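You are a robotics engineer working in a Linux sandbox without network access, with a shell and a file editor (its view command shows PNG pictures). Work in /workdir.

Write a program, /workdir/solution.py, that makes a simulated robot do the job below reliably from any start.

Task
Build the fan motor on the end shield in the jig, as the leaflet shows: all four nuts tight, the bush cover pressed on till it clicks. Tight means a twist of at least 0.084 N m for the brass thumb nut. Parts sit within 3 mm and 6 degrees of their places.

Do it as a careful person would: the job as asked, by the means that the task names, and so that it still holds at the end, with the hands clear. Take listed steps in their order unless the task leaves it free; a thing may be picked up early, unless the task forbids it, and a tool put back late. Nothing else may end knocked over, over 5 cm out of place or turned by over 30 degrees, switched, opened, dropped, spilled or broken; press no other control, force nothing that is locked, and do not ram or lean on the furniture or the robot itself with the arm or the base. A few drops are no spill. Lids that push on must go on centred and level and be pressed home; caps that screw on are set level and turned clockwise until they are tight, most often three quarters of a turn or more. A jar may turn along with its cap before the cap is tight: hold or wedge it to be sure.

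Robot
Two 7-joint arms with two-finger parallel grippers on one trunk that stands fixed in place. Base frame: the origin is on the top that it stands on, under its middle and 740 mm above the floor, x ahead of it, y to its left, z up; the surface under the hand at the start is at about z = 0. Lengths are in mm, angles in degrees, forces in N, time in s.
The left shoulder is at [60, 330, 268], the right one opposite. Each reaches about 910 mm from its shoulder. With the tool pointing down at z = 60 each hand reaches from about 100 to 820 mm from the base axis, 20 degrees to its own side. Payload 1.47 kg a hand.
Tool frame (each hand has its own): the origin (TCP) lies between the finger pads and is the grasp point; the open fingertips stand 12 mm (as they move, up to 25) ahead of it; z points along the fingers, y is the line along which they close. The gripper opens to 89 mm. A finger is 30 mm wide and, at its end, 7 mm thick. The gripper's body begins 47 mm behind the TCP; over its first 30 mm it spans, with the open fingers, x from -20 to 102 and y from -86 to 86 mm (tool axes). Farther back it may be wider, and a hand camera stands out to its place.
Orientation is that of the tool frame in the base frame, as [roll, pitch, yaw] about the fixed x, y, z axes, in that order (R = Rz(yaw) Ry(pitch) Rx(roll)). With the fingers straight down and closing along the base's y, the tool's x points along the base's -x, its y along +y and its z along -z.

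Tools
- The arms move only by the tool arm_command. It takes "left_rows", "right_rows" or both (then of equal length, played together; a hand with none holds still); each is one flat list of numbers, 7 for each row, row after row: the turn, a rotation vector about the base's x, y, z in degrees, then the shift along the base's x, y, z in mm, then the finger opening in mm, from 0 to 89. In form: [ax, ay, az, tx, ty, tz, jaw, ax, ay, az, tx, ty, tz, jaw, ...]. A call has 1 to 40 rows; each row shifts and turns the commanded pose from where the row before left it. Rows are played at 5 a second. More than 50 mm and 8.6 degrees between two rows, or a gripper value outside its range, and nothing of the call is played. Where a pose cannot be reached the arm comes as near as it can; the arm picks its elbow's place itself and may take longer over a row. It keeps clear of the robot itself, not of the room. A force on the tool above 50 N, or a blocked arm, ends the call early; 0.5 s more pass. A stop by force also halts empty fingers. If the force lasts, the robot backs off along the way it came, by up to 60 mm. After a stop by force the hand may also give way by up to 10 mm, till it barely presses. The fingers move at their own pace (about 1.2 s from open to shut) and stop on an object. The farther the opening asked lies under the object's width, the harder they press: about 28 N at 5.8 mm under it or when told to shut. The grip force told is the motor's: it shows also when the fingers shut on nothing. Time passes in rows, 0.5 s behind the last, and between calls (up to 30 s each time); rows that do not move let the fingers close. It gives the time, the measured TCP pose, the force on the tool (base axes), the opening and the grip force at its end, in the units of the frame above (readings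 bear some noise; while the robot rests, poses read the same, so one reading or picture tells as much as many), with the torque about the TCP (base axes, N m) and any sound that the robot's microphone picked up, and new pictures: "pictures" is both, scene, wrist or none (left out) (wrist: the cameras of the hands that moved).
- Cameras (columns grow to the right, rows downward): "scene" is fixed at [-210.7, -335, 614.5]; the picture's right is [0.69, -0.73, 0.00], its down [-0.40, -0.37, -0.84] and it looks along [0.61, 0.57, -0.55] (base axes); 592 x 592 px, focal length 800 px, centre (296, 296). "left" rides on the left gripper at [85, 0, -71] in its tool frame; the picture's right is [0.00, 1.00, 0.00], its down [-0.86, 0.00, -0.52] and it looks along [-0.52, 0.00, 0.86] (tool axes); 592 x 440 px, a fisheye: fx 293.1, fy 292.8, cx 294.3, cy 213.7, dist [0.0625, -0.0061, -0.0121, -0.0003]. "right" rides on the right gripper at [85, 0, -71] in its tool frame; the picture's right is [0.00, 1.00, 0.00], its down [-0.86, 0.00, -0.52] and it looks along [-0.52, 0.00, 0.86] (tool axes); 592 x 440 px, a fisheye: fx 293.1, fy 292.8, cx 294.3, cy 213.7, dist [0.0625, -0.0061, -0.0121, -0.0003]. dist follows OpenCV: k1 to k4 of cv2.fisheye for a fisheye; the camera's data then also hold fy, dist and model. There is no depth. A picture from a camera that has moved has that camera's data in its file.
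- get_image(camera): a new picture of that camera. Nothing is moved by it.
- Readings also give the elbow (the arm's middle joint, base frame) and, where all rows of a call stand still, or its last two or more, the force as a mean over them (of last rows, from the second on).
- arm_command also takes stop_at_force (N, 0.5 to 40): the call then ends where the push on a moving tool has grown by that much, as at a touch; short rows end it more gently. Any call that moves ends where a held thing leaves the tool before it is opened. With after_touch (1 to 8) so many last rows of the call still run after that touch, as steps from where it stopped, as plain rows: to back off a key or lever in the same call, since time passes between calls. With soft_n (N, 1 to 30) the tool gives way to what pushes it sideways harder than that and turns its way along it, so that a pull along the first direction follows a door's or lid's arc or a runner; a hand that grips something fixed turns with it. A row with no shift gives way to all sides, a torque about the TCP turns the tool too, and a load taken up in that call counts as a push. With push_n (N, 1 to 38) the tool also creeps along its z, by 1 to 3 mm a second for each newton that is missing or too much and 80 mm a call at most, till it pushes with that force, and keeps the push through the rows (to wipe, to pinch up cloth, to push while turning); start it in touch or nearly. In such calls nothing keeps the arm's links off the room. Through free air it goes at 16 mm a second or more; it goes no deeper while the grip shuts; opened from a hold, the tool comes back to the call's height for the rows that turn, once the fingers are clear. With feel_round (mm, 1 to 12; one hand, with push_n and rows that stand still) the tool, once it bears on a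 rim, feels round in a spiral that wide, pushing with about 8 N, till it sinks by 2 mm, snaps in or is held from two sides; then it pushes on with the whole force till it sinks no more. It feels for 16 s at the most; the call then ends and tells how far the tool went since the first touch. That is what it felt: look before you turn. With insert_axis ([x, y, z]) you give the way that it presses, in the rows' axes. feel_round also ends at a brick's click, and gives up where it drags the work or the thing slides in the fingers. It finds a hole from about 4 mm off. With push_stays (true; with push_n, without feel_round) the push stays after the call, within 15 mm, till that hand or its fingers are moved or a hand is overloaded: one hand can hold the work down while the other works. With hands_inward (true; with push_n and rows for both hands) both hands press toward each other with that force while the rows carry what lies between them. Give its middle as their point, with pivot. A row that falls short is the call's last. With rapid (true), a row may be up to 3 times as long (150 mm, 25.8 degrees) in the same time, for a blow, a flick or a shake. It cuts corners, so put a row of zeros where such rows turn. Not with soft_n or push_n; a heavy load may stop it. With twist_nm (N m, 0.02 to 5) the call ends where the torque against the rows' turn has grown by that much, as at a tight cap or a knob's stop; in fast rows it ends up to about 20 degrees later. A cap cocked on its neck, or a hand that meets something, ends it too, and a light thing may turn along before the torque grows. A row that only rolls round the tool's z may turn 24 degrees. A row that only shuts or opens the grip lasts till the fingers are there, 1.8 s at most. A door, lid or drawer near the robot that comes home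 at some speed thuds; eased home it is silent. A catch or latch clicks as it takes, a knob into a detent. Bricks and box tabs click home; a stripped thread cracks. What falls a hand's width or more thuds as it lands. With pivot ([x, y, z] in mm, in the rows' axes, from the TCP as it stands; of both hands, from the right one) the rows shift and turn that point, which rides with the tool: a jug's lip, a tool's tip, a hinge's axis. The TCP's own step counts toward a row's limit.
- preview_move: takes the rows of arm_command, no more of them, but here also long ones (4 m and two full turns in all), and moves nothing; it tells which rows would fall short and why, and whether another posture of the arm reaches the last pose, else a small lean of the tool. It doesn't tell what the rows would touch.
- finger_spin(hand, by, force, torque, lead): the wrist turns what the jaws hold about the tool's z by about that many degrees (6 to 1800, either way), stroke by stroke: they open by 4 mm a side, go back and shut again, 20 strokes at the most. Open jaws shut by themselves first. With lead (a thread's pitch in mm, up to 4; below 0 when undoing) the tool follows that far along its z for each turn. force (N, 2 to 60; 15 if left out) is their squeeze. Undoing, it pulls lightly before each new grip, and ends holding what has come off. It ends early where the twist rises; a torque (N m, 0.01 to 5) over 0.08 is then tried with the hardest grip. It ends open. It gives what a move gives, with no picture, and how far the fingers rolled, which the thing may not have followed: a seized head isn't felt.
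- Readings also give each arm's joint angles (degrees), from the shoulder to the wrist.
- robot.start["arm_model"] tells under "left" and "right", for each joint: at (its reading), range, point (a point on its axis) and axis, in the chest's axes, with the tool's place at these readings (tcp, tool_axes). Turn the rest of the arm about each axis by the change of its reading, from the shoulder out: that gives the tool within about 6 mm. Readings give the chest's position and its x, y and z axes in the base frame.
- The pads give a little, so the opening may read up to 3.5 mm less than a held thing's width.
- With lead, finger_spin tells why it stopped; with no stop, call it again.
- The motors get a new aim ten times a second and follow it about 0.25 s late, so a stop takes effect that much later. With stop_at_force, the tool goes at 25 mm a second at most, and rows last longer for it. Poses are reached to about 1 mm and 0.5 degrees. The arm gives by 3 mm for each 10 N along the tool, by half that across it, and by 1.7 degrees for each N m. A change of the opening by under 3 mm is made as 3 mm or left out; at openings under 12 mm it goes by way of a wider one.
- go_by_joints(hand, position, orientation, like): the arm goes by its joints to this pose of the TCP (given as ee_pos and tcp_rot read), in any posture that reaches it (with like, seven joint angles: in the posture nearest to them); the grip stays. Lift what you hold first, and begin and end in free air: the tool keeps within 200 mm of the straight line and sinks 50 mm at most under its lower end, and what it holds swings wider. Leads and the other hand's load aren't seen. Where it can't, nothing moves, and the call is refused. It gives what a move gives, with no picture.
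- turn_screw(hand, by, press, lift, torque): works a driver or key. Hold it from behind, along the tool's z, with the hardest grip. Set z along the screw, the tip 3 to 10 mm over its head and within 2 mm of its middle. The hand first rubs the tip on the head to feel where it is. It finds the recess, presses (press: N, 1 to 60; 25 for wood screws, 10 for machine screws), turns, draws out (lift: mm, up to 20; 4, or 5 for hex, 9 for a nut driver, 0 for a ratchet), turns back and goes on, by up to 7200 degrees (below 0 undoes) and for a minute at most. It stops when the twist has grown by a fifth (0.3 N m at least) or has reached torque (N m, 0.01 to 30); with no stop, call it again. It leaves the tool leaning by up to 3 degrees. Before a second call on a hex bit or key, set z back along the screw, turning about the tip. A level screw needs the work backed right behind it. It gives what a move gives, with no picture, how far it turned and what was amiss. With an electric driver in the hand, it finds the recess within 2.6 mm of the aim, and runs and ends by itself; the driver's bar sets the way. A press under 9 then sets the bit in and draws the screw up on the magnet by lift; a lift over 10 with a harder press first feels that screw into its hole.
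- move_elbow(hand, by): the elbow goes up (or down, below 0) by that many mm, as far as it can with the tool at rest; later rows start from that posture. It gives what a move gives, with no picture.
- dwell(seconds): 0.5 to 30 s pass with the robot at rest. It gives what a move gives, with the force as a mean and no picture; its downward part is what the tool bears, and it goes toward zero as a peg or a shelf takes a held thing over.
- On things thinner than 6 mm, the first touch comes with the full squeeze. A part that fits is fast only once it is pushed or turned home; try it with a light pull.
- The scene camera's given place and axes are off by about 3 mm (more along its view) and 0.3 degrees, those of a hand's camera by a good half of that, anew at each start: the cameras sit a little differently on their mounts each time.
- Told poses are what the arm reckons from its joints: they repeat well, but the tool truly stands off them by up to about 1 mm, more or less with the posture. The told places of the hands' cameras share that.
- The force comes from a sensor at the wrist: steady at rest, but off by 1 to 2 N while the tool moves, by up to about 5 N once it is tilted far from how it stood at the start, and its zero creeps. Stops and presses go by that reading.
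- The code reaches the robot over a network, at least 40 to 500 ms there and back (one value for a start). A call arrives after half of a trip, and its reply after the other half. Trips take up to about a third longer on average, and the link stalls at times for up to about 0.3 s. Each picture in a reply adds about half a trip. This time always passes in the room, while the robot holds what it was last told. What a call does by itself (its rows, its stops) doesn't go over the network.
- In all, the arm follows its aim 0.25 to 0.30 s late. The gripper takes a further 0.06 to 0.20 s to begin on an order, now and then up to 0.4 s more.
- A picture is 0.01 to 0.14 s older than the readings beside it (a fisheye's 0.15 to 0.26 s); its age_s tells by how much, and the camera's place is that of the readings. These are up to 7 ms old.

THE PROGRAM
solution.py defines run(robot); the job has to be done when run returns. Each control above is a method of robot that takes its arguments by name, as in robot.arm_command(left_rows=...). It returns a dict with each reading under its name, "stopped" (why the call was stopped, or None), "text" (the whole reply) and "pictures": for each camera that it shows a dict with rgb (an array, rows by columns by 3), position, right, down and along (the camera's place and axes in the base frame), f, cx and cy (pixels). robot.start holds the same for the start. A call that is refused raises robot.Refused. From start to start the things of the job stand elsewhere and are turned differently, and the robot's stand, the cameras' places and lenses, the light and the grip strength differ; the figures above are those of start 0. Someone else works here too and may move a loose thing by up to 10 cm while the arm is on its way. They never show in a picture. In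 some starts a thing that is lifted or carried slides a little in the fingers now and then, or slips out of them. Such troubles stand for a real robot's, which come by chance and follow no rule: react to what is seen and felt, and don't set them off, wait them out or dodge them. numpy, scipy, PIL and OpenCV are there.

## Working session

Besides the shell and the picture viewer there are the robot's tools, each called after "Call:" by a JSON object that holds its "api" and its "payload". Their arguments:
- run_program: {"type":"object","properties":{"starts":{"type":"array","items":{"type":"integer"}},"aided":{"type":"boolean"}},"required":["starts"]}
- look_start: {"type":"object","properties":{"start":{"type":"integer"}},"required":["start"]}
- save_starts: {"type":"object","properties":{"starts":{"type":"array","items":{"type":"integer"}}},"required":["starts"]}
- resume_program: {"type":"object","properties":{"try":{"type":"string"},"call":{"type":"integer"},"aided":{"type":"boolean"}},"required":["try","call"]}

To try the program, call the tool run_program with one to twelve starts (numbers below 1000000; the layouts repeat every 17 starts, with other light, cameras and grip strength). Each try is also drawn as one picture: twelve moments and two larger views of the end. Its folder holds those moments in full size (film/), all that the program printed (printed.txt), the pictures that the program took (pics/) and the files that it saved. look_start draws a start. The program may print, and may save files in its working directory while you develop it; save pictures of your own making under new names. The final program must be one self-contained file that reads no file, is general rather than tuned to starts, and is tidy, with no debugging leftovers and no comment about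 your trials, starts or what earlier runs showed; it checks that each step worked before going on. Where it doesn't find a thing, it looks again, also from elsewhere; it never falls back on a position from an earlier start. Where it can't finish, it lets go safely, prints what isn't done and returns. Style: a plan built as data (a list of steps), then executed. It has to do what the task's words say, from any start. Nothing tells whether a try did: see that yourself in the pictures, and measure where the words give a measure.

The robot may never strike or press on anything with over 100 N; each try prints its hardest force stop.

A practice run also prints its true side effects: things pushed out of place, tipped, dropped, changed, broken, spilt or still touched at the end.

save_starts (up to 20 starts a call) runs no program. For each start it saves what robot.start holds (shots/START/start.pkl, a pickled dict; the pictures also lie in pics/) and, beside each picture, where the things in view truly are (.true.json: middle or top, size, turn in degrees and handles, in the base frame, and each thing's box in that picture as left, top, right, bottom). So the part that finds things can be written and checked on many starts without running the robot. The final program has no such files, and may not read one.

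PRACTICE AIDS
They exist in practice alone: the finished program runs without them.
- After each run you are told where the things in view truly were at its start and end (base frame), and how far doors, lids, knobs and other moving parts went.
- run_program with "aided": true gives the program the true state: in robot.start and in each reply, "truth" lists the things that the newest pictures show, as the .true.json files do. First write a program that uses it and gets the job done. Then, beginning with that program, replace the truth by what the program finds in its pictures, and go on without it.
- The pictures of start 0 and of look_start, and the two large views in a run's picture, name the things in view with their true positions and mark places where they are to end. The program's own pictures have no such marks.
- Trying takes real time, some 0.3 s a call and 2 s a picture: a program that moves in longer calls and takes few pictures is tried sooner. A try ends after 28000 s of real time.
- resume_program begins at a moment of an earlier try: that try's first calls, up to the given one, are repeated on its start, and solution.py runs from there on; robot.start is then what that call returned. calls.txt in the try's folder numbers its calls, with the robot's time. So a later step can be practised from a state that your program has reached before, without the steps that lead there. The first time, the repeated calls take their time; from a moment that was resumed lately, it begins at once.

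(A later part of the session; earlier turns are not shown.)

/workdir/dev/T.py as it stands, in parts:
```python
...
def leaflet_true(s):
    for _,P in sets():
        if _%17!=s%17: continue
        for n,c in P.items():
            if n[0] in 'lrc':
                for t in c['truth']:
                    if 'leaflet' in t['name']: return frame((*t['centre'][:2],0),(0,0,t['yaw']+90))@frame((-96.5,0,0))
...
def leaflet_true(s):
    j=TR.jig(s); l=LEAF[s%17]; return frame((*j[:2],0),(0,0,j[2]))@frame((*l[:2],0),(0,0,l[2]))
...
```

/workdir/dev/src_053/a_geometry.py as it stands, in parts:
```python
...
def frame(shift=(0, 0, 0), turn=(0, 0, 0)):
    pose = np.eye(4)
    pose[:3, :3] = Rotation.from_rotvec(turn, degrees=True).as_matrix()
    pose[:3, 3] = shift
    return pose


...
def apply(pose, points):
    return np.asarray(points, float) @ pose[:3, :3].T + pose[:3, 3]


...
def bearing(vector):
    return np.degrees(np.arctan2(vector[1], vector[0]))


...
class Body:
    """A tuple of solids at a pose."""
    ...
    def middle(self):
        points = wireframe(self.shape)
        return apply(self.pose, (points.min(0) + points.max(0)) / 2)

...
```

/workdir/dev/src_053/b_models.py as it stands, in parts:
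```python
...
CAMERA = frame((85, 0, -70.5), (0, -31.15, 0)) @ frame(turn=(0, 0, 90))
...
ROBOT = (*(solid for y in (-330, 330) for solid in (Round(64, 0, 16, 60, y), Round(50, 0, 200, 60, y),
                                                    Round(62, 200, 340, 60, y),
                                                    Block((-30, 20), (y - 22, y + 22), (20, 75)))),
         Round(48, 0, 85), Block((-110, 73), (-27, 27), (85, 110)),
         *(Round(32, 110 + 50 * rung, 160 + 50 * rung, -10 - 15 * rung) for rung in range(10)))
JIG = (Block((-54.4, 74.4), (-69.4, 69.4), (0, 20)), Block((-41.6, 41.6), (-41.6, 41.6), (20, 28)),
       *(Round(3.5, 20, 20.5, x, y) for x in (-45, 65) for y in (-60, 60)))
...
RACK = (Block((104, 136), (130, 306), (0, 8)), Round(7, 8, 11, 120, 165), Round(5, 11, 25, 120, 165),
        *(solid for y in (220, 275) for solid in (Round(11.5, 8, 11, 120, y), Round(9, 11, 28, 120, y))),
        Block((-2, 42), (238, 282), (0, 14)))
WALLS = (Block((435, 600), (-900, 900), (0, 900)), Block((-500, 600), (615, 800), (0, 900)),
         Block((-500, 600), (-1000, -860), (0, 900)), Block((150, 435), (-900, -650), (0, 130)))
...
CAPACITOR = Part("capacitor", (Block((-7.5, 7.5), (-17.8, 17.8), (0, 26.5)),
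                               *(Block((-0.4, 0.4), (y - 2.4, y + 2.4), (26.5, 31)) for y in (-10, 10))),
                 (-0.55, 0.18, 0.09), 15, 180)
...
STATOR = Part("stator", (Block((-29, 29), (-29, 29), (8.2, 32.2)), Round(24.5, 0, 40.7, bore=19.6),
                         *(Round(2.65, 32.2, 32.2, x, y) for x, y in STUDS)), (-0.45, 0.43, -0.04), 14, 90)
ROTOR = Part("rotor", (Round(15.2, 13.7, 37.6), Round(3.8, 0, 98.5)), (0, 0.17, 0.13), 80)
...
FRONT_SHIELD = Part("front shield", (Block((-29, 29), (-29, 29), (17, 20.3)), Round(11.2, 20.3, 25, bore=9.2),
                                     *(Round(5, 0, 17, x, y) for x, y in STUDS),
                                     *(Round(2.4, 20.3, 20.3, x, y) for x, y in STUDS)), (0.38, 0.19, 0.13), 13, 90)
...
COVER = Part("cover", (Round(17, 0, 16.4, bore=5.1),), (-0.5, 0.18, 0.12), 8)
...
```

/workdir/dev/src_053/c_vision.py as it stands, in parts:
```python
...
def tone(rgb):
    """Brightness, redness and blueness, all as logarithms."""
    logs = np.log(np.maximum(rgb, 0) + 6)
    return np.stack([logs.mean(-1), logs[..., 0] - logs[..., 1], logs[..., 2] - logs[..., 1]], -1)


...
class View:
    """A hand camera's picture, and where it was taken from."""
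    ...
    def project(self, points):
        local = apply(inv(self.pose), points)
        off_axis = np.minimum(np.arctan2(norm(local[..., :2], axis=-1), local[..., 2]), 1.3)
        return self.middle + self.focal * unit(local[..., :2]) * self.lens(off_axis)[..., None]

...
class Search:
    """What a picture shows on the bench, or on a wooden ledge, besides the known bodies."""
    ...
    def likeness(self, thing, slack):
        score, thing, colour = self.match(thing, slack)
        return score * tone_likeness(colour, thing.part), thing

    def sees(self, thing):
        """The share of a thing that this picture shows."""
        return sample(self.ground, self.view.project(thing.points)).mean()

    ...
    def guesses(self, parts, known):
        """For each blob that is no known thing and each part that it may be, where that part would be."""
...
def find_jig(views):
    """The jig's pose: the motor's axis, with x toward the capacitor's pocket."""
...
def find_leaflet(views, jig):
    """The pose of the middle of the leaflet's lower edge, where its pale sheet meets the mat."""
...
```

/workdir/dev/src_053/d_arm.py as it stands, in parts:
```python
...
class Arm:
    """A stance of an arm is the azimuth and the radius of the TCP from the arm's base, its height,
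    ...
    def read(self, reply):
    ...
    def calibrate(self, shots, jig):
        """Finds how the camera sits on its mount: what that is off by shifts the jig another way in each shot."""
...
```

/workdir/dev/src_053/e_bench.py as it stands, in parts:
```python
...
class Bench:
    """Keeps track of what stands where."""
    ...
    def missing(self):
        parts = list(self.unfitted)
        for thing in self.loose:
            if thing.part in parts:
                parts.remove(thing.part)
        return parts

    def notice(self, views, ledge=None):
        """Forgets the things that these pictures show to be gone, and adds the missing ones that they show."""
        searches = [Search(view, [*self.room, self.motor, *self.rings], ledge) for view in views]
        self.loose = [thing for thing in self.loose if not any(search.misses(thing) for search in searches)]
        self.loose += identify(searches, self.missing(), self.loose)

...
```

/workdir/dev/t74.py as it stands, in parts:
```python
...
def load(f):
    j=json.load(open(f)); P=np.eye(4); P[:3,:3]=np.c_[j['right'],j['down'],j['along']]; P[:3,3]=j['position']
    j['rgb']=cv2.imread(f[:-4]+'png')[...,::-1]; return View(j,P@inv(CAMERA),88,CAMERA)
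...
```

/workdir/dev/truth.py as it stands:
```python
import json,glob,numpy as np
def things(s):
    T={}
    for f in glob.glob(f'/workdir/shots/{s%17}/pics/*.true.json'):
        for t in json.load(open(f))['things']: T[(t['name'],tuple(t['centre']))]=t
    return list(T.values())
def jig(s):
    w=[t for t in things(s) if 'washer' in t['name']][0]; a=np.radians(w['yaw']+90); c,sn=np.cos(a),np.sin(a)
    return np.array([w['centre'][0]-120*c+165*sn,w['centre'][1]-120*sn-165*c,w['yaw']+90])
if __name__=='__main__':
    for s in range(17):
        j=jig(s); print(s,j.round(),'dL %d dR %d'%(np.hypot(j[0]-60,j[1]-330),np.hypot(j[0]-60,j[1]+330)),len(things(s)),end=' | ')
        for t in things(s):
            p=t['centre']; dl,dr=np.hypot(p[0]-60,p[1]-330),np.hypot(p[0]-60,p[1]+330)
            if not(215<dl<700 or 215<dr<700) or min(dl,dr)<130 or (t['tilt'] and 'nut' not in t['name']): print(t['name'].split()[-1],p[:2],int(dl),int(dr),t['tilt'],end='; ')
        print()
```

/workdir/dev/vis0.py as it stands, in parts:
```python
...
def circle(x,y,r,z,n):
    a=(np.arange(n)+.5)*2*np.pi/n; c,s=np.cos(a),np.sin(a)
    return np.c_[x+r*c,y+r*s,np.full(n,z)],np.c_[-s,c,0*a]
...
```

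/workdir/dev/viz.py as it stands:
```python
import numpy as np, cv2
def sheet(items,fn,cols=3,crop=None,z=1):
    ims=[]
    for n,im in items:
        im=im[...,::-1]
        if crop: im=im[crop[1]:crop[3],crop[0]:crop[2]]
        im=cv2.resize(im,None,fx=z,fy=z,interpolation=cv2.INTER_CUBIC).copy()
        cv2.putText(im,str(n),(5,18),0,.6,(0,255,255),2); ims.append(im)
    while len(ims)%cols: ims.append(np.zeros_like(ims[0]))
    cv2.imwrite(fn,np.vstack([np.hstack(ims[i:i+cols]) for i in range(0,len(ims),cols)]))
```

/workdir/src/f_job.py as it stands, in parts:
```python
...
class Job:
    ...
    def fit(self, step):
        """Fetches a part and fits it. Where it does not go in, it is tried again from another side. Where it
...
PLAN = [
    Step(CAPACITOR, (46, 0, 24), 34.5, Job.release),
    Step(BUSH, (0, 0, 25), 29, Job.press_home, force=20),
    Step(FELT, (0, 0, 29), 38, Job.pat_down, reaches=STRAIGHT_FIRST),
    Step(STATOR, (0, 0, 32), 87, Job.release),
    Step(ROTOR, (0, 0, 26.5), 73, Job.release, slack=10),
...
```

View /tmp/a.png

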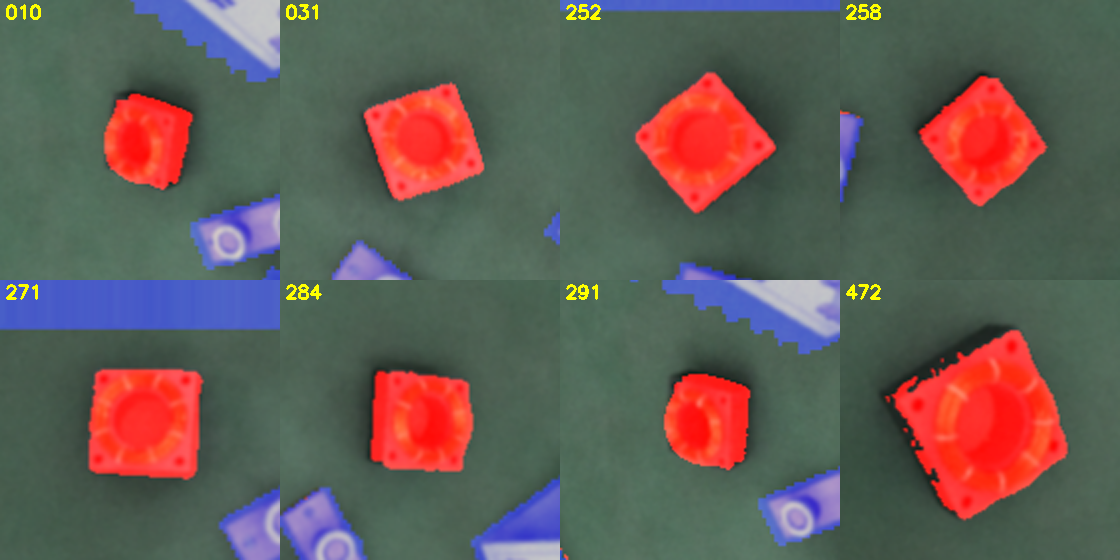

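```bash
cd /workdir/dev; ls ../runs/053_start751/pics/0[0-2]*.png | sed 's/.*\///' | tr '\n' ' '; cat > t75.py <<'E'
__name__='x'; exec(open('/workdir/dev/t74.py').read())
fs=[f for f in sorted(glob.glob(d+'*.json')) if '/000' not in f][:4]
V=[load(f) for f in fs]; J=find_jig(V); Lf=find_leaflet(V,J); T=leaflet_true(3)
print('jig',J[:3,3],bearing(J[:3,0])); print('leaflet',(inv(J)@Lf)[:3,3],bearing((inv(J)@Lf)[:3,0]),'true',(inv(J)@T)[:3,3],bearing((inv(J)@T)[:3,0]))
ims=[]
for f,v in zip(fs,V):
    s=Search(v,[Body(ROBOT,np.eye(4)),Body(JIG+RACK+WALLS,J)]); bright,red,_=np.moveaxis(tone(v.rgb)-s.mat,-1,0); pale=np.clip(np.minimum(bright/0.4,red/0.15),0,1)
    o=np.clip(v.rgb,0,255).astype(np.uint8).copy()
    for P,c in ((Lf,(255,0,0)),(T,(0,0,255))):
        for u in v.project(apply(P,[(0,y,0) for y in range(-210,211,15)])): cv2.circle(o,tuple(u.astype(int).tolist()),2,c,-1)
    ims+=[(f[-14:-5],o),('',np.dstack([(pale*s.ground*255).astype(np.uint8)]*3))]
sheet(ims,'/tmp/a.png',4,z=0.75)
E
time python3 t75.py; grep -n "^LEAF" -A3 T.py
```

```text
000_left.png 000_right.png 000_scene.png 008_left.png 010_left.png 013_right.png 015_right.png jig [248.08 214.42   0.  ] 0.09973461674085903
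leaflet [222.72  -7.93   0.  ] -0.9999999999999998 true [224.91  -4.81   0.  ] -1.099734616740859
55:LEAF={0:(225,-8,-3),1:(223,52,-2),2:(220,-20,0),3:(223,-4,-1),4:(177,-36,-6),5:(217,-32,4),6:(205,94,0),7:(216,59,-4),8:(235,12,0),9:(202,-4,-2),10:(226,-8,3),11:(225,-28,2),12:(235,-88,1),13:(210,-76,-2),14:(207,8,1),15:(222,56,4),16:(219,20,-2)}
56-def leaflet_true(s):
57-    j=TR.jig(s); l=LEAF[s%17]; return frame((*j[:2],0),(0,0,j[2]))@frame((*l[:2],0),(0,0,l[2]))
58-def tthings(ts): return [Thing(NAMES[t['name']].shape,true_pose(t),NAMES[t['name']]) for t in ts if t['name'] in NAMES]
real	0m7.405s
user	0m10.389s
sys	0m0.135s
```

View /tmp/a.png

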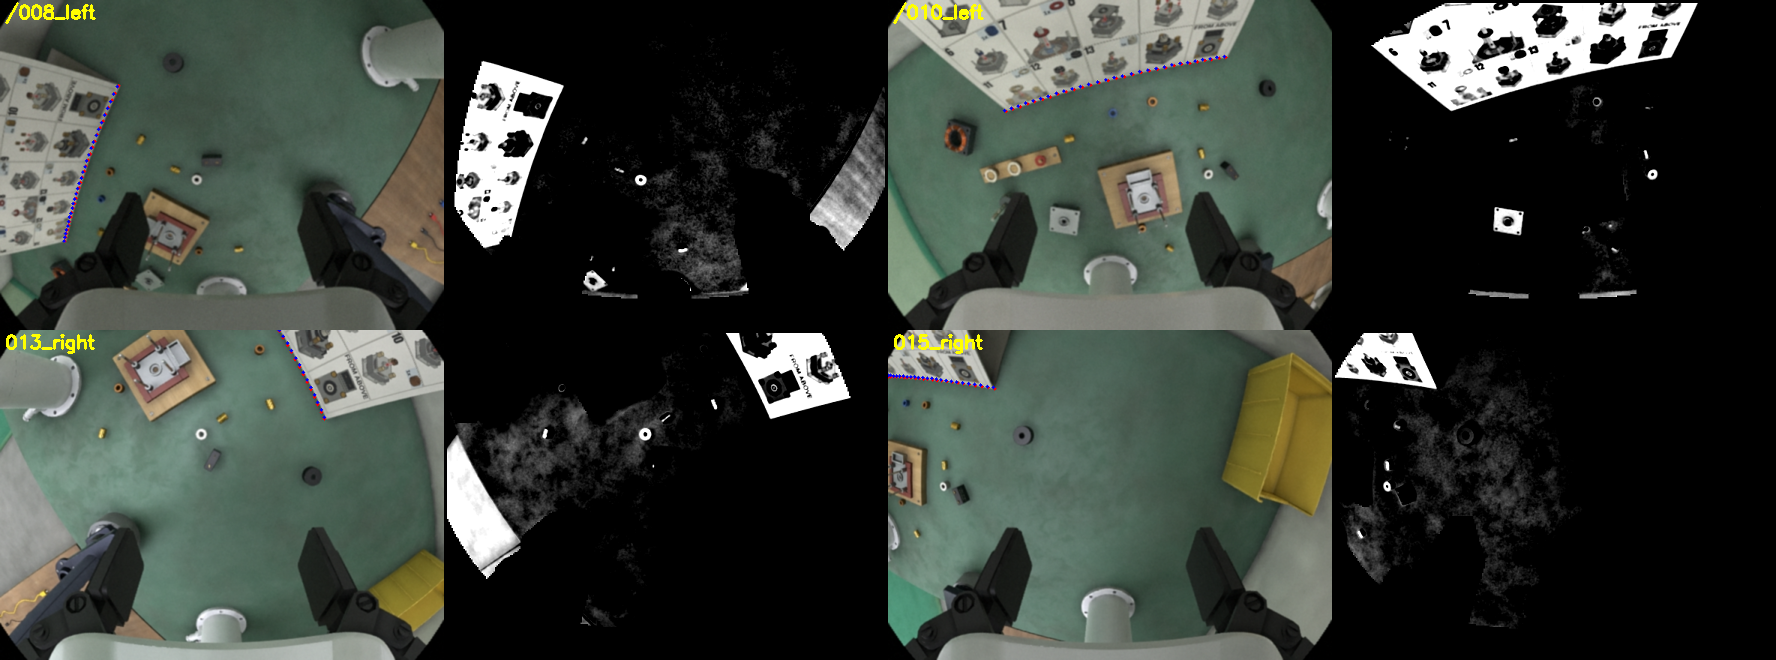

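```bash
cd /workdir/dev; ls ../runs/053_start751/pics/[0-2]*.png | sed 's/.*\///' | tr '\n' ' '; cat > t76.py <<'E'
__name__='x'; exec(open('/workdir/dev/t74.py').read())
fs=[f for f in sorted(glob.glob(d+'*.json')) if '/000' not in f]
j=TR.jig(3); J=frame((*j[:2],0),(0,0,j[2])); b=Bench((),J,leaflet_true(3),[s.part for s in PLAN])
sv=[f for f in fs if int(f.split('/')[-1][:3])<80]; print([f.split('/')[-1] for f in sv])
V=[load(f) for f in sv]; b.notice(V)
for t in b.loose: print(t.part.name,t.middle.round(),t.upright)
print('missing',[p.name for p in b.missing()])
ss=[Search(v,[*b.room,b.motor,*b.rings]) for v in V]
for f,s in zip(sv,ss):
    for thing,share in s.guesses([STATOR,ROTOR,FRONT_SHIELD,COVER,CAPACITOR],[]):
        if norm(thing.middle[:2]-(462,530))<45 or thing.part is STATOR:
            w=[o for o in ss if o is s or o.sees(thing)>.85]
            print(f[-14:-5],thing.part.name,thing.middle.round(),thing.upright,'share %.2f'%share,[round(float(o.likeness(thing,3)[0]),2) for o in w])
E
time python3 t76.py
```

```text
000_left.png 000_right.png 000_scene.png 008_left.png 010_left.png 013_right.png 015_right.png 031_left.png 038_left.png 043_left.png 048_left.png 058_right.png 067_right.png 073_right.png 077_right.png 085_right.png 098_right.png 148_left.png 157_left.png 187_left.png 197_left.png 221_left.png 225_left.png 235_left.png 252_left.png 258_left.png 264_left.png 271_left.png 277_left.png 284_left.png 291_left.png 298_left.png ['008_left.json', '010_left.json', '013_right.json', '015_right.json', '031_left.json', '038_left.json', '043_left.json', '048_left.json', '058_right.json', '067_right.json', '073_right.json', '077_right.json']
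washer [370. 379.  22.] True
felt ring [370. 434.  23.] True
felt ring [370. 489.  23.] True
collar [259.  79.   8.] True
spacer [415. 229.   6.] True
nut [301.  86.   6.] False
bush [174. 231.   6.] True
bush [417. 159.   6.] True
nut [385.  69.   6.] False
nut [104. 182.   6.] False
nut [392. 320.   6.] False
cover [396. -84.   8.] True
front shield [237. 379.  12.] True
capacitor [253.  31.  16.] True
stator [460. 524.  20.] True
rotor [312. 473.  49.] True
missing []
/010_left stator [460. 524.  20.] True share 0.60 [0.94, 0.97]
/010_left stator [450. 505.  29.] False share 0.29 [0.76, 0.18]
/031_left stator [461. 529.  20.] True share 0.56 [0.92, 0.98]
/031_left stator [455. 532.  29.] False share 0.35 [0.38, 0.68]
/038_left stator [445. 503.  20.] True share 0.33 [0.58, 0.33, 0.74]
/038_left stator [428. 469.  29.] False share 0.16 [0.06, -0.0, 0.83, 0.14]
/038_left rotor [465. 512.  15.] False share 0.26 [0.06, 0.01, 0.23]
/038_left cover [431. 505.   8.] True share 0.27 [0.18, 0.05, 0.53, 0.43]
/043_left rotor [445. 504.  15.] False share 0.26 [0.03, -0.0, 0.26, 0.37]
/043_left rotor [430. 506.  15.] False share 0.16 [0.16, -0.08, 0.24, 0.25]
/043_left cover [438. 504.   8.] True share 0.22 [0.12, 0.03, 0.54, 0.44]
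/043_left capacitor [445. 508.   8.] False share 0.23 [0.14, 0.06, 0.57, 0.54]
/043_left rotor [445. 503.  15.] False share 0.26 [0.03, -0.0, 0.26, 0.35]
/043_left cover [456. 494.   8.] True share 0.22 [0.44, 0.05, 0.46, 0.41]
/043_left capacitor [459. 502.   7.] False share 0.26 [0.35, 0.09, 0.46, 0.51]
/043_left rotor [436. 539.  15.] False share 0.32 [0.03, 0.06, 0.25, 0.36]
/043_left rotor [451. 495.  15.] False share 0.22 [0.07, 0.07, 0.25, 0.33]
/043_left rotor [423. 533.  15.] False share 0.21 [0.06, 0.06, 0.22, 0.29]
/043_left rotor [438. 495.  15.] False share 0.25 [0.04, 0.05, 0.06, 0.31]
/043_left rotor [444. 538.  15.] False share 0.30 [0.03, 0.09, 0.16, 0.28]
/043_left capacitor [433. 515.  16.] True share 0.30 [0.2, 0.2, 0.5, 0.62]
/043_left capacitor [436. 530.   8.] False share 0.28 [0.09, 0.05, 0.41, 0.53]
/043_left capacitor [429. 504.  18.] False share 0.29 [0.51, -0.08, 0.04, 0.58]
real	1m28.101s
user	2m38.876s
sys	0m0.262s
```

```bash
cd /workdir/dev; cat > t77.py <<'E'
__name__='x'; exec(open('/workdir/dev/t74.py').read())
import types
def shot(n):
    f=glob.glob(d+'%03d_*.json'%n)[0]; v=load(f); j=json.load(open(f)); j['rgb']=np.ascontiguousarray(cv2.imread(f[:-4]+'png')[...,::-1]); return j,v.tool,88
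first=[View(*shot(n),CAMERA) for n in (8,10,13,15)]; jig=find_jig(first); leaflet=find_leaflet(first,jig)
parts=[s.part for s in PLAN]; b=Bench((),jig,leaflet,parts); mounts={}
for h,ns in (('l',(38,43,48)),('r',(67,73,77))):
    a=types.SimpleNamespace(mount=CAMERA); Arm.calibrate(a,[shot(n) for n in ns],b.motor); mounts[h]=a.mount; print(h,a.mount[:3,3]-CAMERA[:3,3])
views=[View(*shot(n),mounts['l']) for n in (8,10,31,38,43,48)]+[View(*shot(n),mounts['r']) for n in (13,15,58,67,73,77)]
nearest=min(views,key=lambda view:norm(view.tool[:3,3]-b.motor.middle)); motor,_=nearest.fit(b.motor,(3,3,0,0,0,1),[nearest.hand])
b=Bench((),motor.pose,leaflet,parts); print('jig',motor.pose[:3,3]); b.notice(views)
show=lambda:print([(t.part.name,t.middle.round().tolist(),bool(t.upright)) for t in b.loose if not t.on_post],'missing',[p.name for p in b.missing()],flush=True)
show()
for n in (221,225): print(n,shot(n)[1][:3,3].round(1))
for n in (252,258,271): b.notice([View(*shot(n),mounts['l'])]); print(n,[(t.part.name,t.middle.round().tolist()) for t in b.loose if norm(t.middle[:2]-(462,530))<90],[p.name for p in b.missing()])
E
time OMP_NUM_THREADS=1 OPENBLAS_NUM_THREADS=1 python3 t77.py; awk '$1>=195 && $1<=240 {printf "%s:%s:%s ", $1,$2,$4}' ../runs/053_start751/calls.txt
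```

```text
l [ 1.04 -1.52 -5.42]
r [0.14 0.42 1.23]
jig [248.81 214.47   0.  ]
[('collar', [258.0, 79.0, 8.0], True), ('bush', [417.0, 160.0, 6.0], True), ('bush', [174.0, 231.0, 6.0], True), ('spacer', [416.0, 231.0, 6.0], True), ('nut', [302.0, 85.0, 6.0], False), ('nut', [386.0, 68.0, 6.0], False), ('nut', [100.0, 182.0, 6.0], False), ('nut', [392.0, 319.0, 6.0], False), ('cover', [396.0, -83.0, 8.0], True), ('capacitor', [252.0, 33.0, 16.0], True), ('front shield', [236.0, 378.0, 12.0], True), ('rotor', [308.0, 476.0, 49.0], True)] missing ['stator']
221 [367.3 435.3  80.4]
225 [369.4 433.6  80.6]
252 [] ['stator']
258 [] ['stator']
271 [] ['stator']
195:313.9:arm_command 196:315.4:arm_command 197:316.9:arm_command 198:318.7:arm_command 199:319.1:preview_move 200:320.4:arm_command 201:323.0:go_by_joints 202:324.3:arm_command 203:325.6:arm_command 204:329.4:arm_command 205:332.6:arm_command 206:334.1:arm_command 207:335.6:arm_command 208:337.0:arm_command 209:340.4:arm_command 210:343.2:arm_command 211:343.5:preview_move 212:343.8:preview_move 213:345.3:go_by_joints 214:346.9:go_by_joints 215:348.1:arm_command 216:350.1:arm_command 217:351.4:arm_command 218:351.9:preview_move 219:352.2:preview_move 220:353.5:arm_command 221:355.9:go_by_joints 222:357.1:arm_command 223:358.4:arm_command 224:358.9:preview_move 225:359.2:preview_move 226:360.4:arm_command 227:364.2:go_by_joints 228:365.4:arm_command 229:366.6:arm_command 230:367.1:preview_move 231:367.4:preview_move 232:368.6:arm_command 233:371.2:go_by_joints 234:373.3:arm_command 235:374.5:arm_command 236:375.1:preview_move 237:375.4:preview_move 238:376.6:arm_command 239:380.4:go_by_joints 240:381.6:arm_command real	0m36.240s
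user	0m33.914s
sys	0m0.353s
```

```bash
cd /workdir && cmp solution.py dev/solution_053.py && echo "identical to tested build" && wc -l solution.py && python3 -c "import ast;ast.parse(open('solution.py').read());print('parses')" && grep -nE "open\(|pickle|truth|imread|imwrite|np\.load|np\.save|DEBUG|debug|start [0-9]+|trial" solution.py; ls; ls -d */053* 2>/dev/null | head -20
```

```text
identical to tested build
1710 solution.py
parses
dev
pics
runs
shots
solution.py
src
start0
runs/053_start740
runs/053_start741
runs/053_start742
runs/053_start743
runs/053_start744
runs/053_start745
runs/053_start746
runs/053_start747
runs/053_start748
runs/053_start749
runs/053_start750
runs/053_start751
```

```bash
cd /workdir && grep -n "def calibrate" -A70 src/d_arm.py
```

```text
287:    def calibrate(self, shots, jig):
288-        """Finds how the camera sits on its mount: what that is off by shifts the jig another way in each shot."""
289-        for spread in (4, 3, 1.5):
290-            effects, shifts = [0.05 * np.eye(5)], [np.zeros(5)]
291-            for view in (View(*shot, self.mount) for shot in shots):
292-                seen, share = view.fit(jig, (spread, spread, spread, 0, 0, 1), [view.hand])
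293-                effects.append(share ** 2 * np.c_[view.tool[:3, :3], np.eye(3, 2)])
294-                shifts.append(share ** 2 * (seen.pose - jig.pose)[:3, 3])
295-            error = np.linalg.lstsq(np.vstack(effects), np.concatenate(shifts), rcond=None)[0]
296-            self.mount, jig = frame(-error[:3]) @ self.mount, jig.moved(frame((*error[3:], 0)))
```

```bash
cd /workdir && cat dev/t77.py && echo ------- && grep -n "calibrate\|\.mount\|CAMERA" src/*.py && echo ------- && grep -n "def find" -A62 src/f_job.py src/e_*.py | head -170
```

```text
__name__='x'; exec(open('/workdir/dev/t74.py').read())
import types
def shot(n):
    f=glob.glob(d+'%03d_*.json'%n)[0]; v=load(f); j=json.load(open(f)); j['rgb']=np.ascontiguousarray(cv2.imread(f[:-4]+'png')[...,::-1]); return j,v.tool,88
first=[View(*shot(n),CAMERA) for n in (8,10,13,15)]; jig=find_jig(first); leaflet=find_leaflet(first,jig)
parts=[s.part for s in PLAN]; b=Bench((),jig,leaflet,parts); mounts={}
for h,ns in (('l',(38,43,48)),('r',(67,73,77))):
    a=types.SimpleNamespace(mount=CAMERA); Arm.calibrate(a,[shot(n) for n in ns],b.motor); mounts[h]=a.mount; print(h,a.mount[:3,3]-CAMERA[:3,3])
views=[View(*shot(n),mounts['l']) for n in (8,10,31,38,43,48)]+[View(*shot(n),mounts['r']) for n in (13,15,58,67,73,77)]
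nearest=min(views,key=lambda view:norm(view.tool[:3,3]-b.motor.middle)); motor,_=nearest.fit(b.motor,(3,3,0,0,0,1),[nearest.hand])
b=Bench((),motor.pose,leaflet,parts); print('jig',motor.pose[:3,3]); b.notice(views)
show=lambda:print([(t.part.name,t.middle.round().tolist(),bool(t.upright)) for t in b.loose if not t.on_post],'missing',[p.name for p in b.missing()],flush=True)
show()
for n in (221,225): print(n,shot(n)[1][:3,3].round(1))
for n in (252,258,271): b.notice([View(*shot(n),mounts['l'])]); print(n,[(t.part.name,t.middle.round().tolist()) for t in b.loose if norm(t.middle[:2]-(462,530))<90],[p.name for p in b.missing()])
-------
src/b_models.py:5:CAMERA = frame((85, 0, -70.5), (0, -31.15, 0)) @ frame(turn=(0, 0, 90))
src/d_arm.py:78:        self.mount = CAMERA
src/d_arm.py:130:        from_other_base = apply(pose, [WRIST_POINT, CAMERA[:3, 3]]) - self.base * (1, -1, 1)
src/d_arm.py:285:        return View(*self.shoot(), self.mount)
src/d_arm.py:287:    def calibrate(self, shots, jig):
src/d_arm.py:291:            for view in (View(*shot, self.mount) for shot in shots):
src/d_arm.py:296:            self.mount, jig = frame(-error[:3]) @ self.mount, jig.moved(frame((*error[3:], 0)))
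src/f_job.py:27:            arm.calibrate(of_jig, self.bench.motor)
src/f_job.py:29:        views = [View(*shot, arm.mount) for arm in self.arms for shot in shots[arm]]
src/f_job.py:46:            views = [View(*shot, arm.mount) for arm in self.arms for shot in shots[arm]]
src/f_job.py:71:                self.bench.notice([View(*shot, arm.mount) for arm, twist in product(self.arms, (-90, 0, 90))
src/f_job.py:84:                bench.notice([View(*shot, arm.mount)])
-------
src/f_job.py:35:    def find_furniture(self, shots):
src/f_job.py-36-        """The poses of the jig and the leaflet, as seen from high above. An arm stretches as it turns
src/f_job.py-37-        inward, which keeps its elbow off the walls."""
src/f_job.py-38-        for arm in (self.right, self.left):
src/f_job.py-39-            arm.rise(max(5, 345 - arm.pose[2, 3]), 40)
src/f_job.py-40-            arm.go_by_joints(arm.pose_at(-15 * arm.side, 270, 340))
src/f_job.py-41-        for azimuths in ((60, 15), (75, 40, 0)):
src/f_job.py-42-            for arm, azimuth in product(self.arms, azimuths):
src/f_job.py-43-                with suppress(*self.troubles):
src/f_job.py-44-                    arm.go_by_joints(arm.pose_at(-azimuth * arm.side, 310 + 1.5 * azimuth, 300, 0, 15))
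src/f_job.py-45-                shots[arm].append(arm.shoot())
src/f_job.py-46-            views = [View(*shot, arm.mount) for arm in self.arms for shot in shots[arm]]
src/f_job.py-47-            jig = find_jig(views)
src/f_job.py-48-            leaflet = None if jig is None else find_leaflet(views, jig)
src/f_job.py-49-            if leaflet is not None:
src/f_job.py-50-                return jig, leaflet
src/f_job.py-51-        raise Trouble("the jig and the leaflet are not in sight")
src/f_job.py-52-
src/f_job.py-53-    def shoot(self, arm, stances, margin):
src/f_job.py-54-        """A shot from the first of these stances that leaves the open hand that much room, as a list."""
src/f_job.py-55-        for pose in (arm.pose_at(*stance) for stance in stances):
src/f_job.py-56-            if arm.reaches(pose, 3) and self.bench.admits(arm, pose, 88, margin) and self.can_go(arm, 88, pose):
src/f_job.py-57-                with suppress(*self.troubles):
src/f_job.py-58-                    self.travel(arm, pose, 88)
src/f_job.py-59-                    return [arm.shoot()]
src/f_job.py-60-        return []
src/f_job.py-61-
src/f_job.py-62-    def shoot_over(self, arm, place, twist):
src/f_job.py-63-        azimuth, distance = arm.stance(place)[:2]
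src/f_job.py-64-        radii = sorted(range(280, 581, 20), key=lambda radius: abs(radius - distance))
src/f_job.py-65-        return self.shoot(arm, [(azimuth, radius, 175, twist) for radius in radii], 15)
src/f_job.py-66-
src/f_job.py-67-    def search_ledges(self):
src/f_job.py-68-        """Looks for dropped parts on the jig and the rack."""
src/f_job.py-69-        for ledge in self.bench.ledges:
src/f_job.py-70-            if self.bench.missing():
src/f_job.py-71-                self.bench.notice([View(*shot, arm.mount) for arm, twist in product(self.arms, (-90, 0, 90))
src/f_job.py-72-                                   for shot in self.shoot_over(arm, frame(ledge.middle), twist)], ledge)
src/f_job.py-73-
src/f_job.py:74:    def find(self, part):
src/f_job.py-75-        """The loose things of that kind. Where none is known, looks round the bench, the ledges and the posts."""
src/f_job.py-76-        bench = self.bench
src/f_job.py-77-        outlooks = [(arm, (azimuth, 330, 280, twist, 10)) for twist in (0, 70, -70)
src/f_job.py-78-                    for arm in self.arms for azimuth in range(-90 + twist // 5, 91, 36)]
src/f_job.py-79-        outlooks.sort(key=lambda outlook: apart(outlook[0].pose_at(*outlook[1]), self.last_seen))
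src/f_job.py-80-        for arm, stance in outlooks:
src/f_job.py-81-            if bench.of_kind(part):
src/f_job.py-82-                break
src/f_job.py-83-            for shot in self.shoot(arm, [stance], 30):
src/f_job.py-84-                bench.notice([View(*shot, arm.mount)])
src/f_job.py-85-        if not bench.of_kind(part):
src/f_job.py-86-            self.vain_searches += 1
src/f_job.py-87-            self.search_ledges()
src/f_job.py-88-            bench.loose += [ring for ring in bench.rings if ring.part is part]
src/f_job.py-89-        if self.vain_searches > 2:
src/f_job.py-90-            raise Impasse(f"the {part.name} is not to be seen")
src/f_job.py-91-        return bench.of_kind(part) or self.find(part)
src/f_job.py-92-
src/f_job.py-93-    # ------------------------------------------------------------ getting about
src/f_job.py-94-
src/f_job.py-95-    def go(self, arm, goal):
src/f_job.py-96-        if arm.elbow_aside > 50:
src/f_job.py-97-            arm.raise_elbow()
src/f_job.py-98-        with suppress(arm.robot.Refused):
src/f_job.py-99-            for route in self.bench.routes(arm, arm.pose, goal, arm.width, arm.hold):
src/f_job.py-100-                if arm.previews(arm.swing(*route), arm.jaw):
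src/f_job.py-101-                    return arm.sweep(route)
src/f_job.py-102-        arm.barred.append(goal)
src/f_job.py-103-        raise Trouble(f"the {arm.name} arm has no clear way")
src/f_job.py-104-
src/f_job.py-105-    def park(self, arm):
src/f_job.py-106-        if stride(arm.pose, arm.home) > 10:
src/f_job.py-107-            self.go(arm, arm.home)
src/f_job.py-108-
src/f_job.py-109-    def make_way(self, arm):
src/f_job.py-110-        for other in self.arms:
src/f_job.py-111-            if other is not arm:
src/f_job.py-112-                self.park(other)
src/f_job.py-113-
src/f_job.py-114-    def can_go(self, arm, opening, *goals):
src/f_job.py-115-        """Whether the robot says that an arm gets through these poses; the answer is kept for the last one."""
src/f_job.py-116-        if any(stride(goals[-1], pose) < 15 for pose in arm.allowed):
src/f_job.py-117-            return True
src/f_job.py-118-        self.make_way(arm)
src/f_job.py-119-        passes = arm.previews(arm.swing(*map(arm.stance, (arm.pose, *goals))), min(opening, 88))
src/f_job.py-120-        (arm.allowed if passes else arm.barred).append(goals[-1])
src/f_job.py-121-        return passes
src/f_job.py-122-
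src/f_job.py-123-    def travel(self, arm, goal, opening=None):
src/f_job.py-124-        """Goes to a pose with the fingers at the narrower of their two openings."""
src/f_job.py-125-        self.make_way(arm)
src/f_job.py-126-        if opening and opening < arm.jaw - 1:
src/f_job.py-127-            arm.grip(opening)
src/f_job.py-128-        self.go(arm, goal)
src/f_job.py-129-        if opening and opening > arm.jaw + 1:
src/f_job.py-130-            arm.grip(opening)
src/f_job.py-131-
src/f_job.py-132-    # ------------------------------------------------------------ taking and setting down
src/f_job.py-133-
src/f_job.py-134-    def choose(self, arms, things, step):
src/f_job.py-135-        for thing, move in islice(self.bench.moves(arms, things, step), 600):
src/f_job.py-136-            clear = above(move.grasp, move.hold)
```

```bash
cd /workdir && ls src && tail -25 runs/053_start751/printed.txt && ls runs/053_start751 && ls runs/053_start751/pics | head -30
```

```text
a_geometry.py
b_models.py
c_vision.py
d_arm.py
e_bench.py
f_job.py
Stopped: the stator is not to be seen. Not fitted: stator, rotor, spacer, washer, front shield, nut, nut, nut, nut, bush, felt ring, cover, collar.
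calls.txt
film
film.png
pics
printed.txt
solution.py
000_left.json
000_left.png
000_right.json
000_right.png
000_scene.json
000_scene.png
008_left.json
008_left.png
010_left.json
010_left.png
013_right.json
013_right.png
015_right.json
015_right.png
031_left.json
031_left.png
038_left.json
038_left.png
043_left.json
043_left.png
048_left.json
048_left.png
058_right.json
058_right.png
067_right.json
067_right.png
073_right.json
073_right.png
077_right.json
077_right.png
```

```bash
cd /workdir && cat dev/t74.py && sed -n 1,34p src/f_job.py && grep -n "def fit" -A48 src/c_vision.py | head -120 && grep -n "def notice" -A45 src/e_bench.py
```

```text
import json
exec(open('/workdir/dev/T.py').read())
d='/workdir/runs/053_start751/pics/'
def load(f):
    j=json.load(open(f)); P=np.eye(4); P[:3,:3]=np.c_[j['right'],j['down'],j['along']]; P[:3,3]=j['position']
    j['rgb']=cv2.imread(f[:-4]+'png')[...,::-1]; return View(j,P@inv(CAMERA),88,CAMERA)
if __name__=='__main__':
  j=TR.jig(3); J=frame((*j[:2],0),(0,0,j[2])); b=Bench((),J,leaflet_true(3),[s.part for s in PLAN])
  true=Thing(STATOR.shape,frame((462,530,0),(0,0,55)),STATOR); ims=[]
  for n in ('010','031','252','258','271','284','291','472'):
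    v=load(d+n+'_left.json'); s=Search(v,[*b.room,b.motor,*b.rings]); u=v.project(true.middle)
    sc,_,col=s.match(true,6)
    bl=[(p.tolist(),round(float(h),1),(tone(cv2.getRectSubPix(v.rgb,(int(1.5*h)+1,)*2,p.astype(float)).mean((0,1)))-s.mat).round(2).tolist()) for p,h in s.blobs() if norm(p-u)<35]
    print(n,'sees %.2f match %.2f'%(s.sees(true),sc),col,'like %.2f'%tone_likeness(col,STATOR),bl,[(t.middle.round(),round(sh,2)) for t,sh in s.guesses([STATOR],[]) if norm(t.middle-true.middle)<60], [t.part.name for t in identify([s],[x.part for x in PLAN]) if norm(t.middle-true.middle)<60])
    o=np.clip(v.rgb,0,255).astype(np.uint8); o[...,2][s.ground==0]=200; o[...,0][s.things>0]=255
    ims.append((n,cv2.getRectSubPix(o,(140,140),tuple(map(float,u)))))
  sheet(ims,'/tmp/a.png',4,z=2)
# ---------------------------------------------------------------- the job

class Job:
    def __init__(self, robot):
        self.arms = self.left, self.right = Arm(robot, "left"), Arm(robot, "right")
        self.troubles = (Trouble, robot.Refused)
        self.bench = None
        self.last_seen = frame((300, 0, 0))
        self.vain_searches = 0

    # ------------------------------------------------------------ looking round

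    def survey(self, parts):
        """Finds the jig and the leaflet roughly, then the jig from close by, and the parts."""
        shots = {arm: [] for arm in self.arms}
        jig, leaflet = self.find_furniture(shots)
        self.bench = Bench(self.arms, jig, leaflet, parts)
        for arm in self.arms:
            homes = [arm.pose_at(azimuth * arm.side, 260, 340) for azimuth in range(60, -46, -15)]
            arm.home = next((pose for pose in homes if self.bench.admits(arm, pose, 88, 40)), arm.pose)
            self.park(arm)
        for arm in self.arms:
            outward = [(azimuth * arm.side, radius, 300, 0, 15)
                       for radius, azimuth in product((330, 260), range(35, -16, -10))]
            shots[arm] += self.shoot(arm, outward, 40)
            of_jig = [shot for twist in (-90, 0, 90) for shot in self.shoot_over(arm, jig, twist)]
            arm.calibrate(of_jig, self.bench.motor)
            shots[arm] += of_jig
        views = [View(*shot, arm.mount) for arm in self.arms for shot in shots[arm]]
        nearest = min(views, key=lambda view: norm(view.tool[:3, 3] - self.bench.motor.middle))
        motor, _ = nearest.fit(self.bench.motor, (3, 3, 0, 0, 0, 1), [nearest.hand])
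        self.bench = Bench(self.arms, motor.pose, leaflet, parts)
        self.bench.notice(views)

93:    def fit(self, body, spread, blockers=(), axes=np.eye(4)):
94-        """Lays a body's edges on those of the picture. The spread tells how far it may be off along
95-        and about the axes. Returns the body where it is seen, and the share of its edges found."""
96-        about = axes.copy()
97-        about[:3, 3] = body.middle
98-        spread, state = np.array(spread, float), np.zeros(6)
99-
100-        def guess():
101-            return body.moved(about @ frame(*np.reshape(state * spread, (2, 3))) @ inv(about))
102-
103-        for reach in (None, 2.5, 2, 1.5, 1.5):
104-            points, tangents = guess().outline(self.eye)
105-            shown = self.shows(points, blockers)
106-            if shown.sum() < 12:
107-                return body, 0
108-            points, tangents = points[shown], tangents[shown]
109-            pixels = self.project(points)
110-            normals = unit(self.project(points + 0.1 * tangents) - pixels)[:, ::-1] * (-1, 1)
111-            pull = np.stack([10 * ((self.project(points + 0.1 * axis) - pixels) * normals).sum(1)
112-                             for axis in about[:3, :3].T], 1)
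113-            effect = np.c_[pull, np.radians(np.cross(apply(inv(about), points), pull))] * spread
114-            if reach is None:
115-                state = self.rough_fit(pixels, normals, effect)
116-                continue
117-            offset, trust = self.nearest_edges(pixels, normals, reach)
118-            step = np.zeros(6)
119-            for _ in range(6):
120-                miss = offset - effect @ step
121-                weight = 3 * trust / (1 + (miss / (0.35 * reach)) ** 2) ** 2
122-                step += np.linalg.solve(effect.T * weight @ effect + np.eye(6),
123-                                        effect.T @ (weight * miss) - state - step)
124-            state = state + step
125-        gaps = norm(pixels[:, None] - pixels, axis=-1) * norm(body.middle - self.eye) / self.focal[0]
126-        crowding = np.exp(-(gaps / 0.9) ** 2).sum(1)
127-        return guess(), np.average(trust * (abs(offset - effect @ step) < 0.8), weights=1 / crowding)
128-
129-    def rough_fit(self, pixels, normals, effect):
130-        reach = int(np.clip(3 * norm(effect, axis=1).max(), 3, 30))
131-        strength = self.edges_near(pixels, normals, reach)
132-        strength = (strength / (cv2.dilate(strength, np.ones((1, 9))) + 2)) ** 2
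133-        places = np.clip(np.rint(2 * (TRIALS @ effect.T + reach)).astype(int), 0, 4 * reach)
134-        votes = strength[np.arange(len(pixels)), places].mean(1)
135-        return TRIALS[np.argmax(votes - 0.005 * (TRIALS ** 2 * effect.any(0)).sum(1))]
136-
137-    def nearest_edges(self, pixels, normals, reach):
138-        strength = self.edges_near(pixels, normals, reach + 0.5)
139-        before, here, after = strength[:, :-2], strength[:, 1:-1], strength[:, 2:]
140-        offsets = np.arange(-reach, reach + 0.1, 0.5)
141-        peaks = here * (here >= before) * (here > after)
50:    def notice(self, views, ledge=None):
51-        """Forgets the things that these pictures show to be gone, and adds the missing ones that they show."""
52-        searches = [Search(view, [*self.room, self.motor, *self.rings], ledge) for view in views]
53-        self.loose = [thing for thing in self.loose if not any(search.misses(thing) for search in searches)]
54-        self.loose += identify(searches, self.missing(), self.loose)
55-
56-    def inspect(self, view, thing):
57-        """Where exactly a thing is, by a picture from close by; None if it is not there."""
58-        self.loose.remove(thing)
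59-        if not thing.on_post:
60-            self.notice([view])
61-        near = [new for new in self.of_kind(thing.part) if new.distance(thing.middle) < 12]
62-        roughly, score = examine(view, near[0] if near else thing, thing)
63-        if score < (0.5 if thing.on_post else 0.3):
64-            return None
65-        seen, _ = examine(view, roughly, thing)
66-        if seen.lying:
67-            seen = max(seen.twins(), key=lambda twin: twin.pose[:3, 2] @ thing.pose[:3, 2])
68-        seen = replace(seen, ends_known=thing.ends_known and seen.pose[:3, 2] @ thing.pose[:3, 2] > 0.8)
69-        self.loose = [other for other in self.loose if other not in near[:1]] + [seen]
70-        return seen
71-
72-    def build(self, step):
73-        shape = self.motor.shape + tuple(solid.shifted(*step.seat) for solid in step.part.shape)
74-        self.motor = Body(shape, self.motor.pose)
75-        self.unfitted.remove(step.part)
76-        if step.part is STATOR:     # it leaves only the rim of the jig's nest to land on
77-            self.ledges.append(Body(JIG[1:2], self.motor.pose))
78-
79-    def is_clear(self, movers, margin, but=None):
80-        bodies = [body for body in (self.motor, *self.loose, *self.room) if body is not but]
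81-        return all(mover.clears(body, margin) for mover in movers for body in bodies)
82-
83-    def admits(self, arm, pose, opening, margin, but=None):
84-        """Whether an arm may have its hand at that pose."""
85-        movers = [Body(hand_shape(round(opening)), pose)]
86-        wrist = apply(pose, WRIST_POINT)
87-        if wrist[2] < 200:
88-            movers.append(Body(WRIST, frame(wrist)))
89-        return (movers[0].bounds[0][2] > 1 and self.walls.distance(arm.elbow_at(pose)) > ELBOW
90-                and self.is_clear(movers, margin, but))
91-
92-    def routes(self, arm, origin, goal, opening, hold, but=None):
93-        """Clear ways between two poses as lists of stances: up, across and down, the lowest first. They keep
94-        further off things away from their ends."""
95-        start, end = arm.stance(origin), arm.stance(goal)
```

```bash
cd /workdir && python3 - <<'E'
from PIL import Image
d='runs/053_start751/pics/'
ims=[Image.open(d+n+'.png').convert('RGB') for n in ('038_left','043_left','048_left','067_right','073_right','077_right')]
W=Image.new('RGB',(592*3,440*2))
for i,m in enumerate(ims): W.paste(m,(592*(i%3),440*(i//3)))
W.save('/tmp/c751.png')
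E
for s in 740 741 742 743 744 745 746 747 748 749 750 751; do echo -n "$s: "; ls runs/053_start$s/pics | grep png | head -16 | sed 's/.png//' | tr '\n' ' '; echo; done
```

```text
740: 000_left 000_right 000_scene 008_left 010_left 013_right 015_right 032_left 039_left 043_left 048_left 058_right 065_right 070_right 074_right 088_left 
741: 000_left 000_right 000_scene 008_left 011_left 013_right 016_right 032_left 040_left 044_left 049_left 059_right 067_right 072_right 077_right 086_right 
742: 000_left 000_right 000_scene 008_left 010_left 013_right 016_right 030_left 038_left 042_left 047_left 057_right 065_right 070_right 074_right 084_right 
743: 000_left 000_right 000_scene 008_left 010_left 013_right 015_right 030_left 037_left 042_left 046_left 056_right 063_right 068_right 073_right 085_left 
744: 000_left 000_right 000_scene 008_left 010_left 013_right 015_right 029_left 036_left 041_left 046_left 055_right 062_right 067_right 071_right 086_left 
745: 000_left 000_right 000_scene 008_left 010_left 013_right 015_right 030_left 037_left 042_left 047_left 057_right 065_right 070_right 075_right 085_right 
746: 000_left 000_right 000_scene 008_left 010_left 013_right 015_right 029_left 036_left 041_left 046_left 055_right 064_right 070_right 075_right 089_left 
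747: 000_left 000_right 000_scene 008_left 011_left 013_right 016_right 032_left 040_left 045_left 050_left 060_right 068_right 073_right 078_right 093_left 
748: 000_left 000_right 000_scene 008_left 011_left 013_right 016_right 031_left 038_left 043_left 048_left 057_right 066_right 071_right 076_right 091_left 
749: 000_left 000_right 000_scene 008_left 010_left 013_right 015_right 030_left 038_left 042_left 047_left 057_right 064_right 069_right 073_right 089_left 
750: 000_left 000_right 000_scene 008_left 010_left 013_right 015_right 029_left 036_left 041_left 046_left 055_right 062_right 067_right 072_right 082_right 
751: 000_left 000_right 000_scene 008_left 010_left 013_right 015_right 031_left 038_left 043_left 048_left 058_right 067_right 073_right 077_right 085_right 
```

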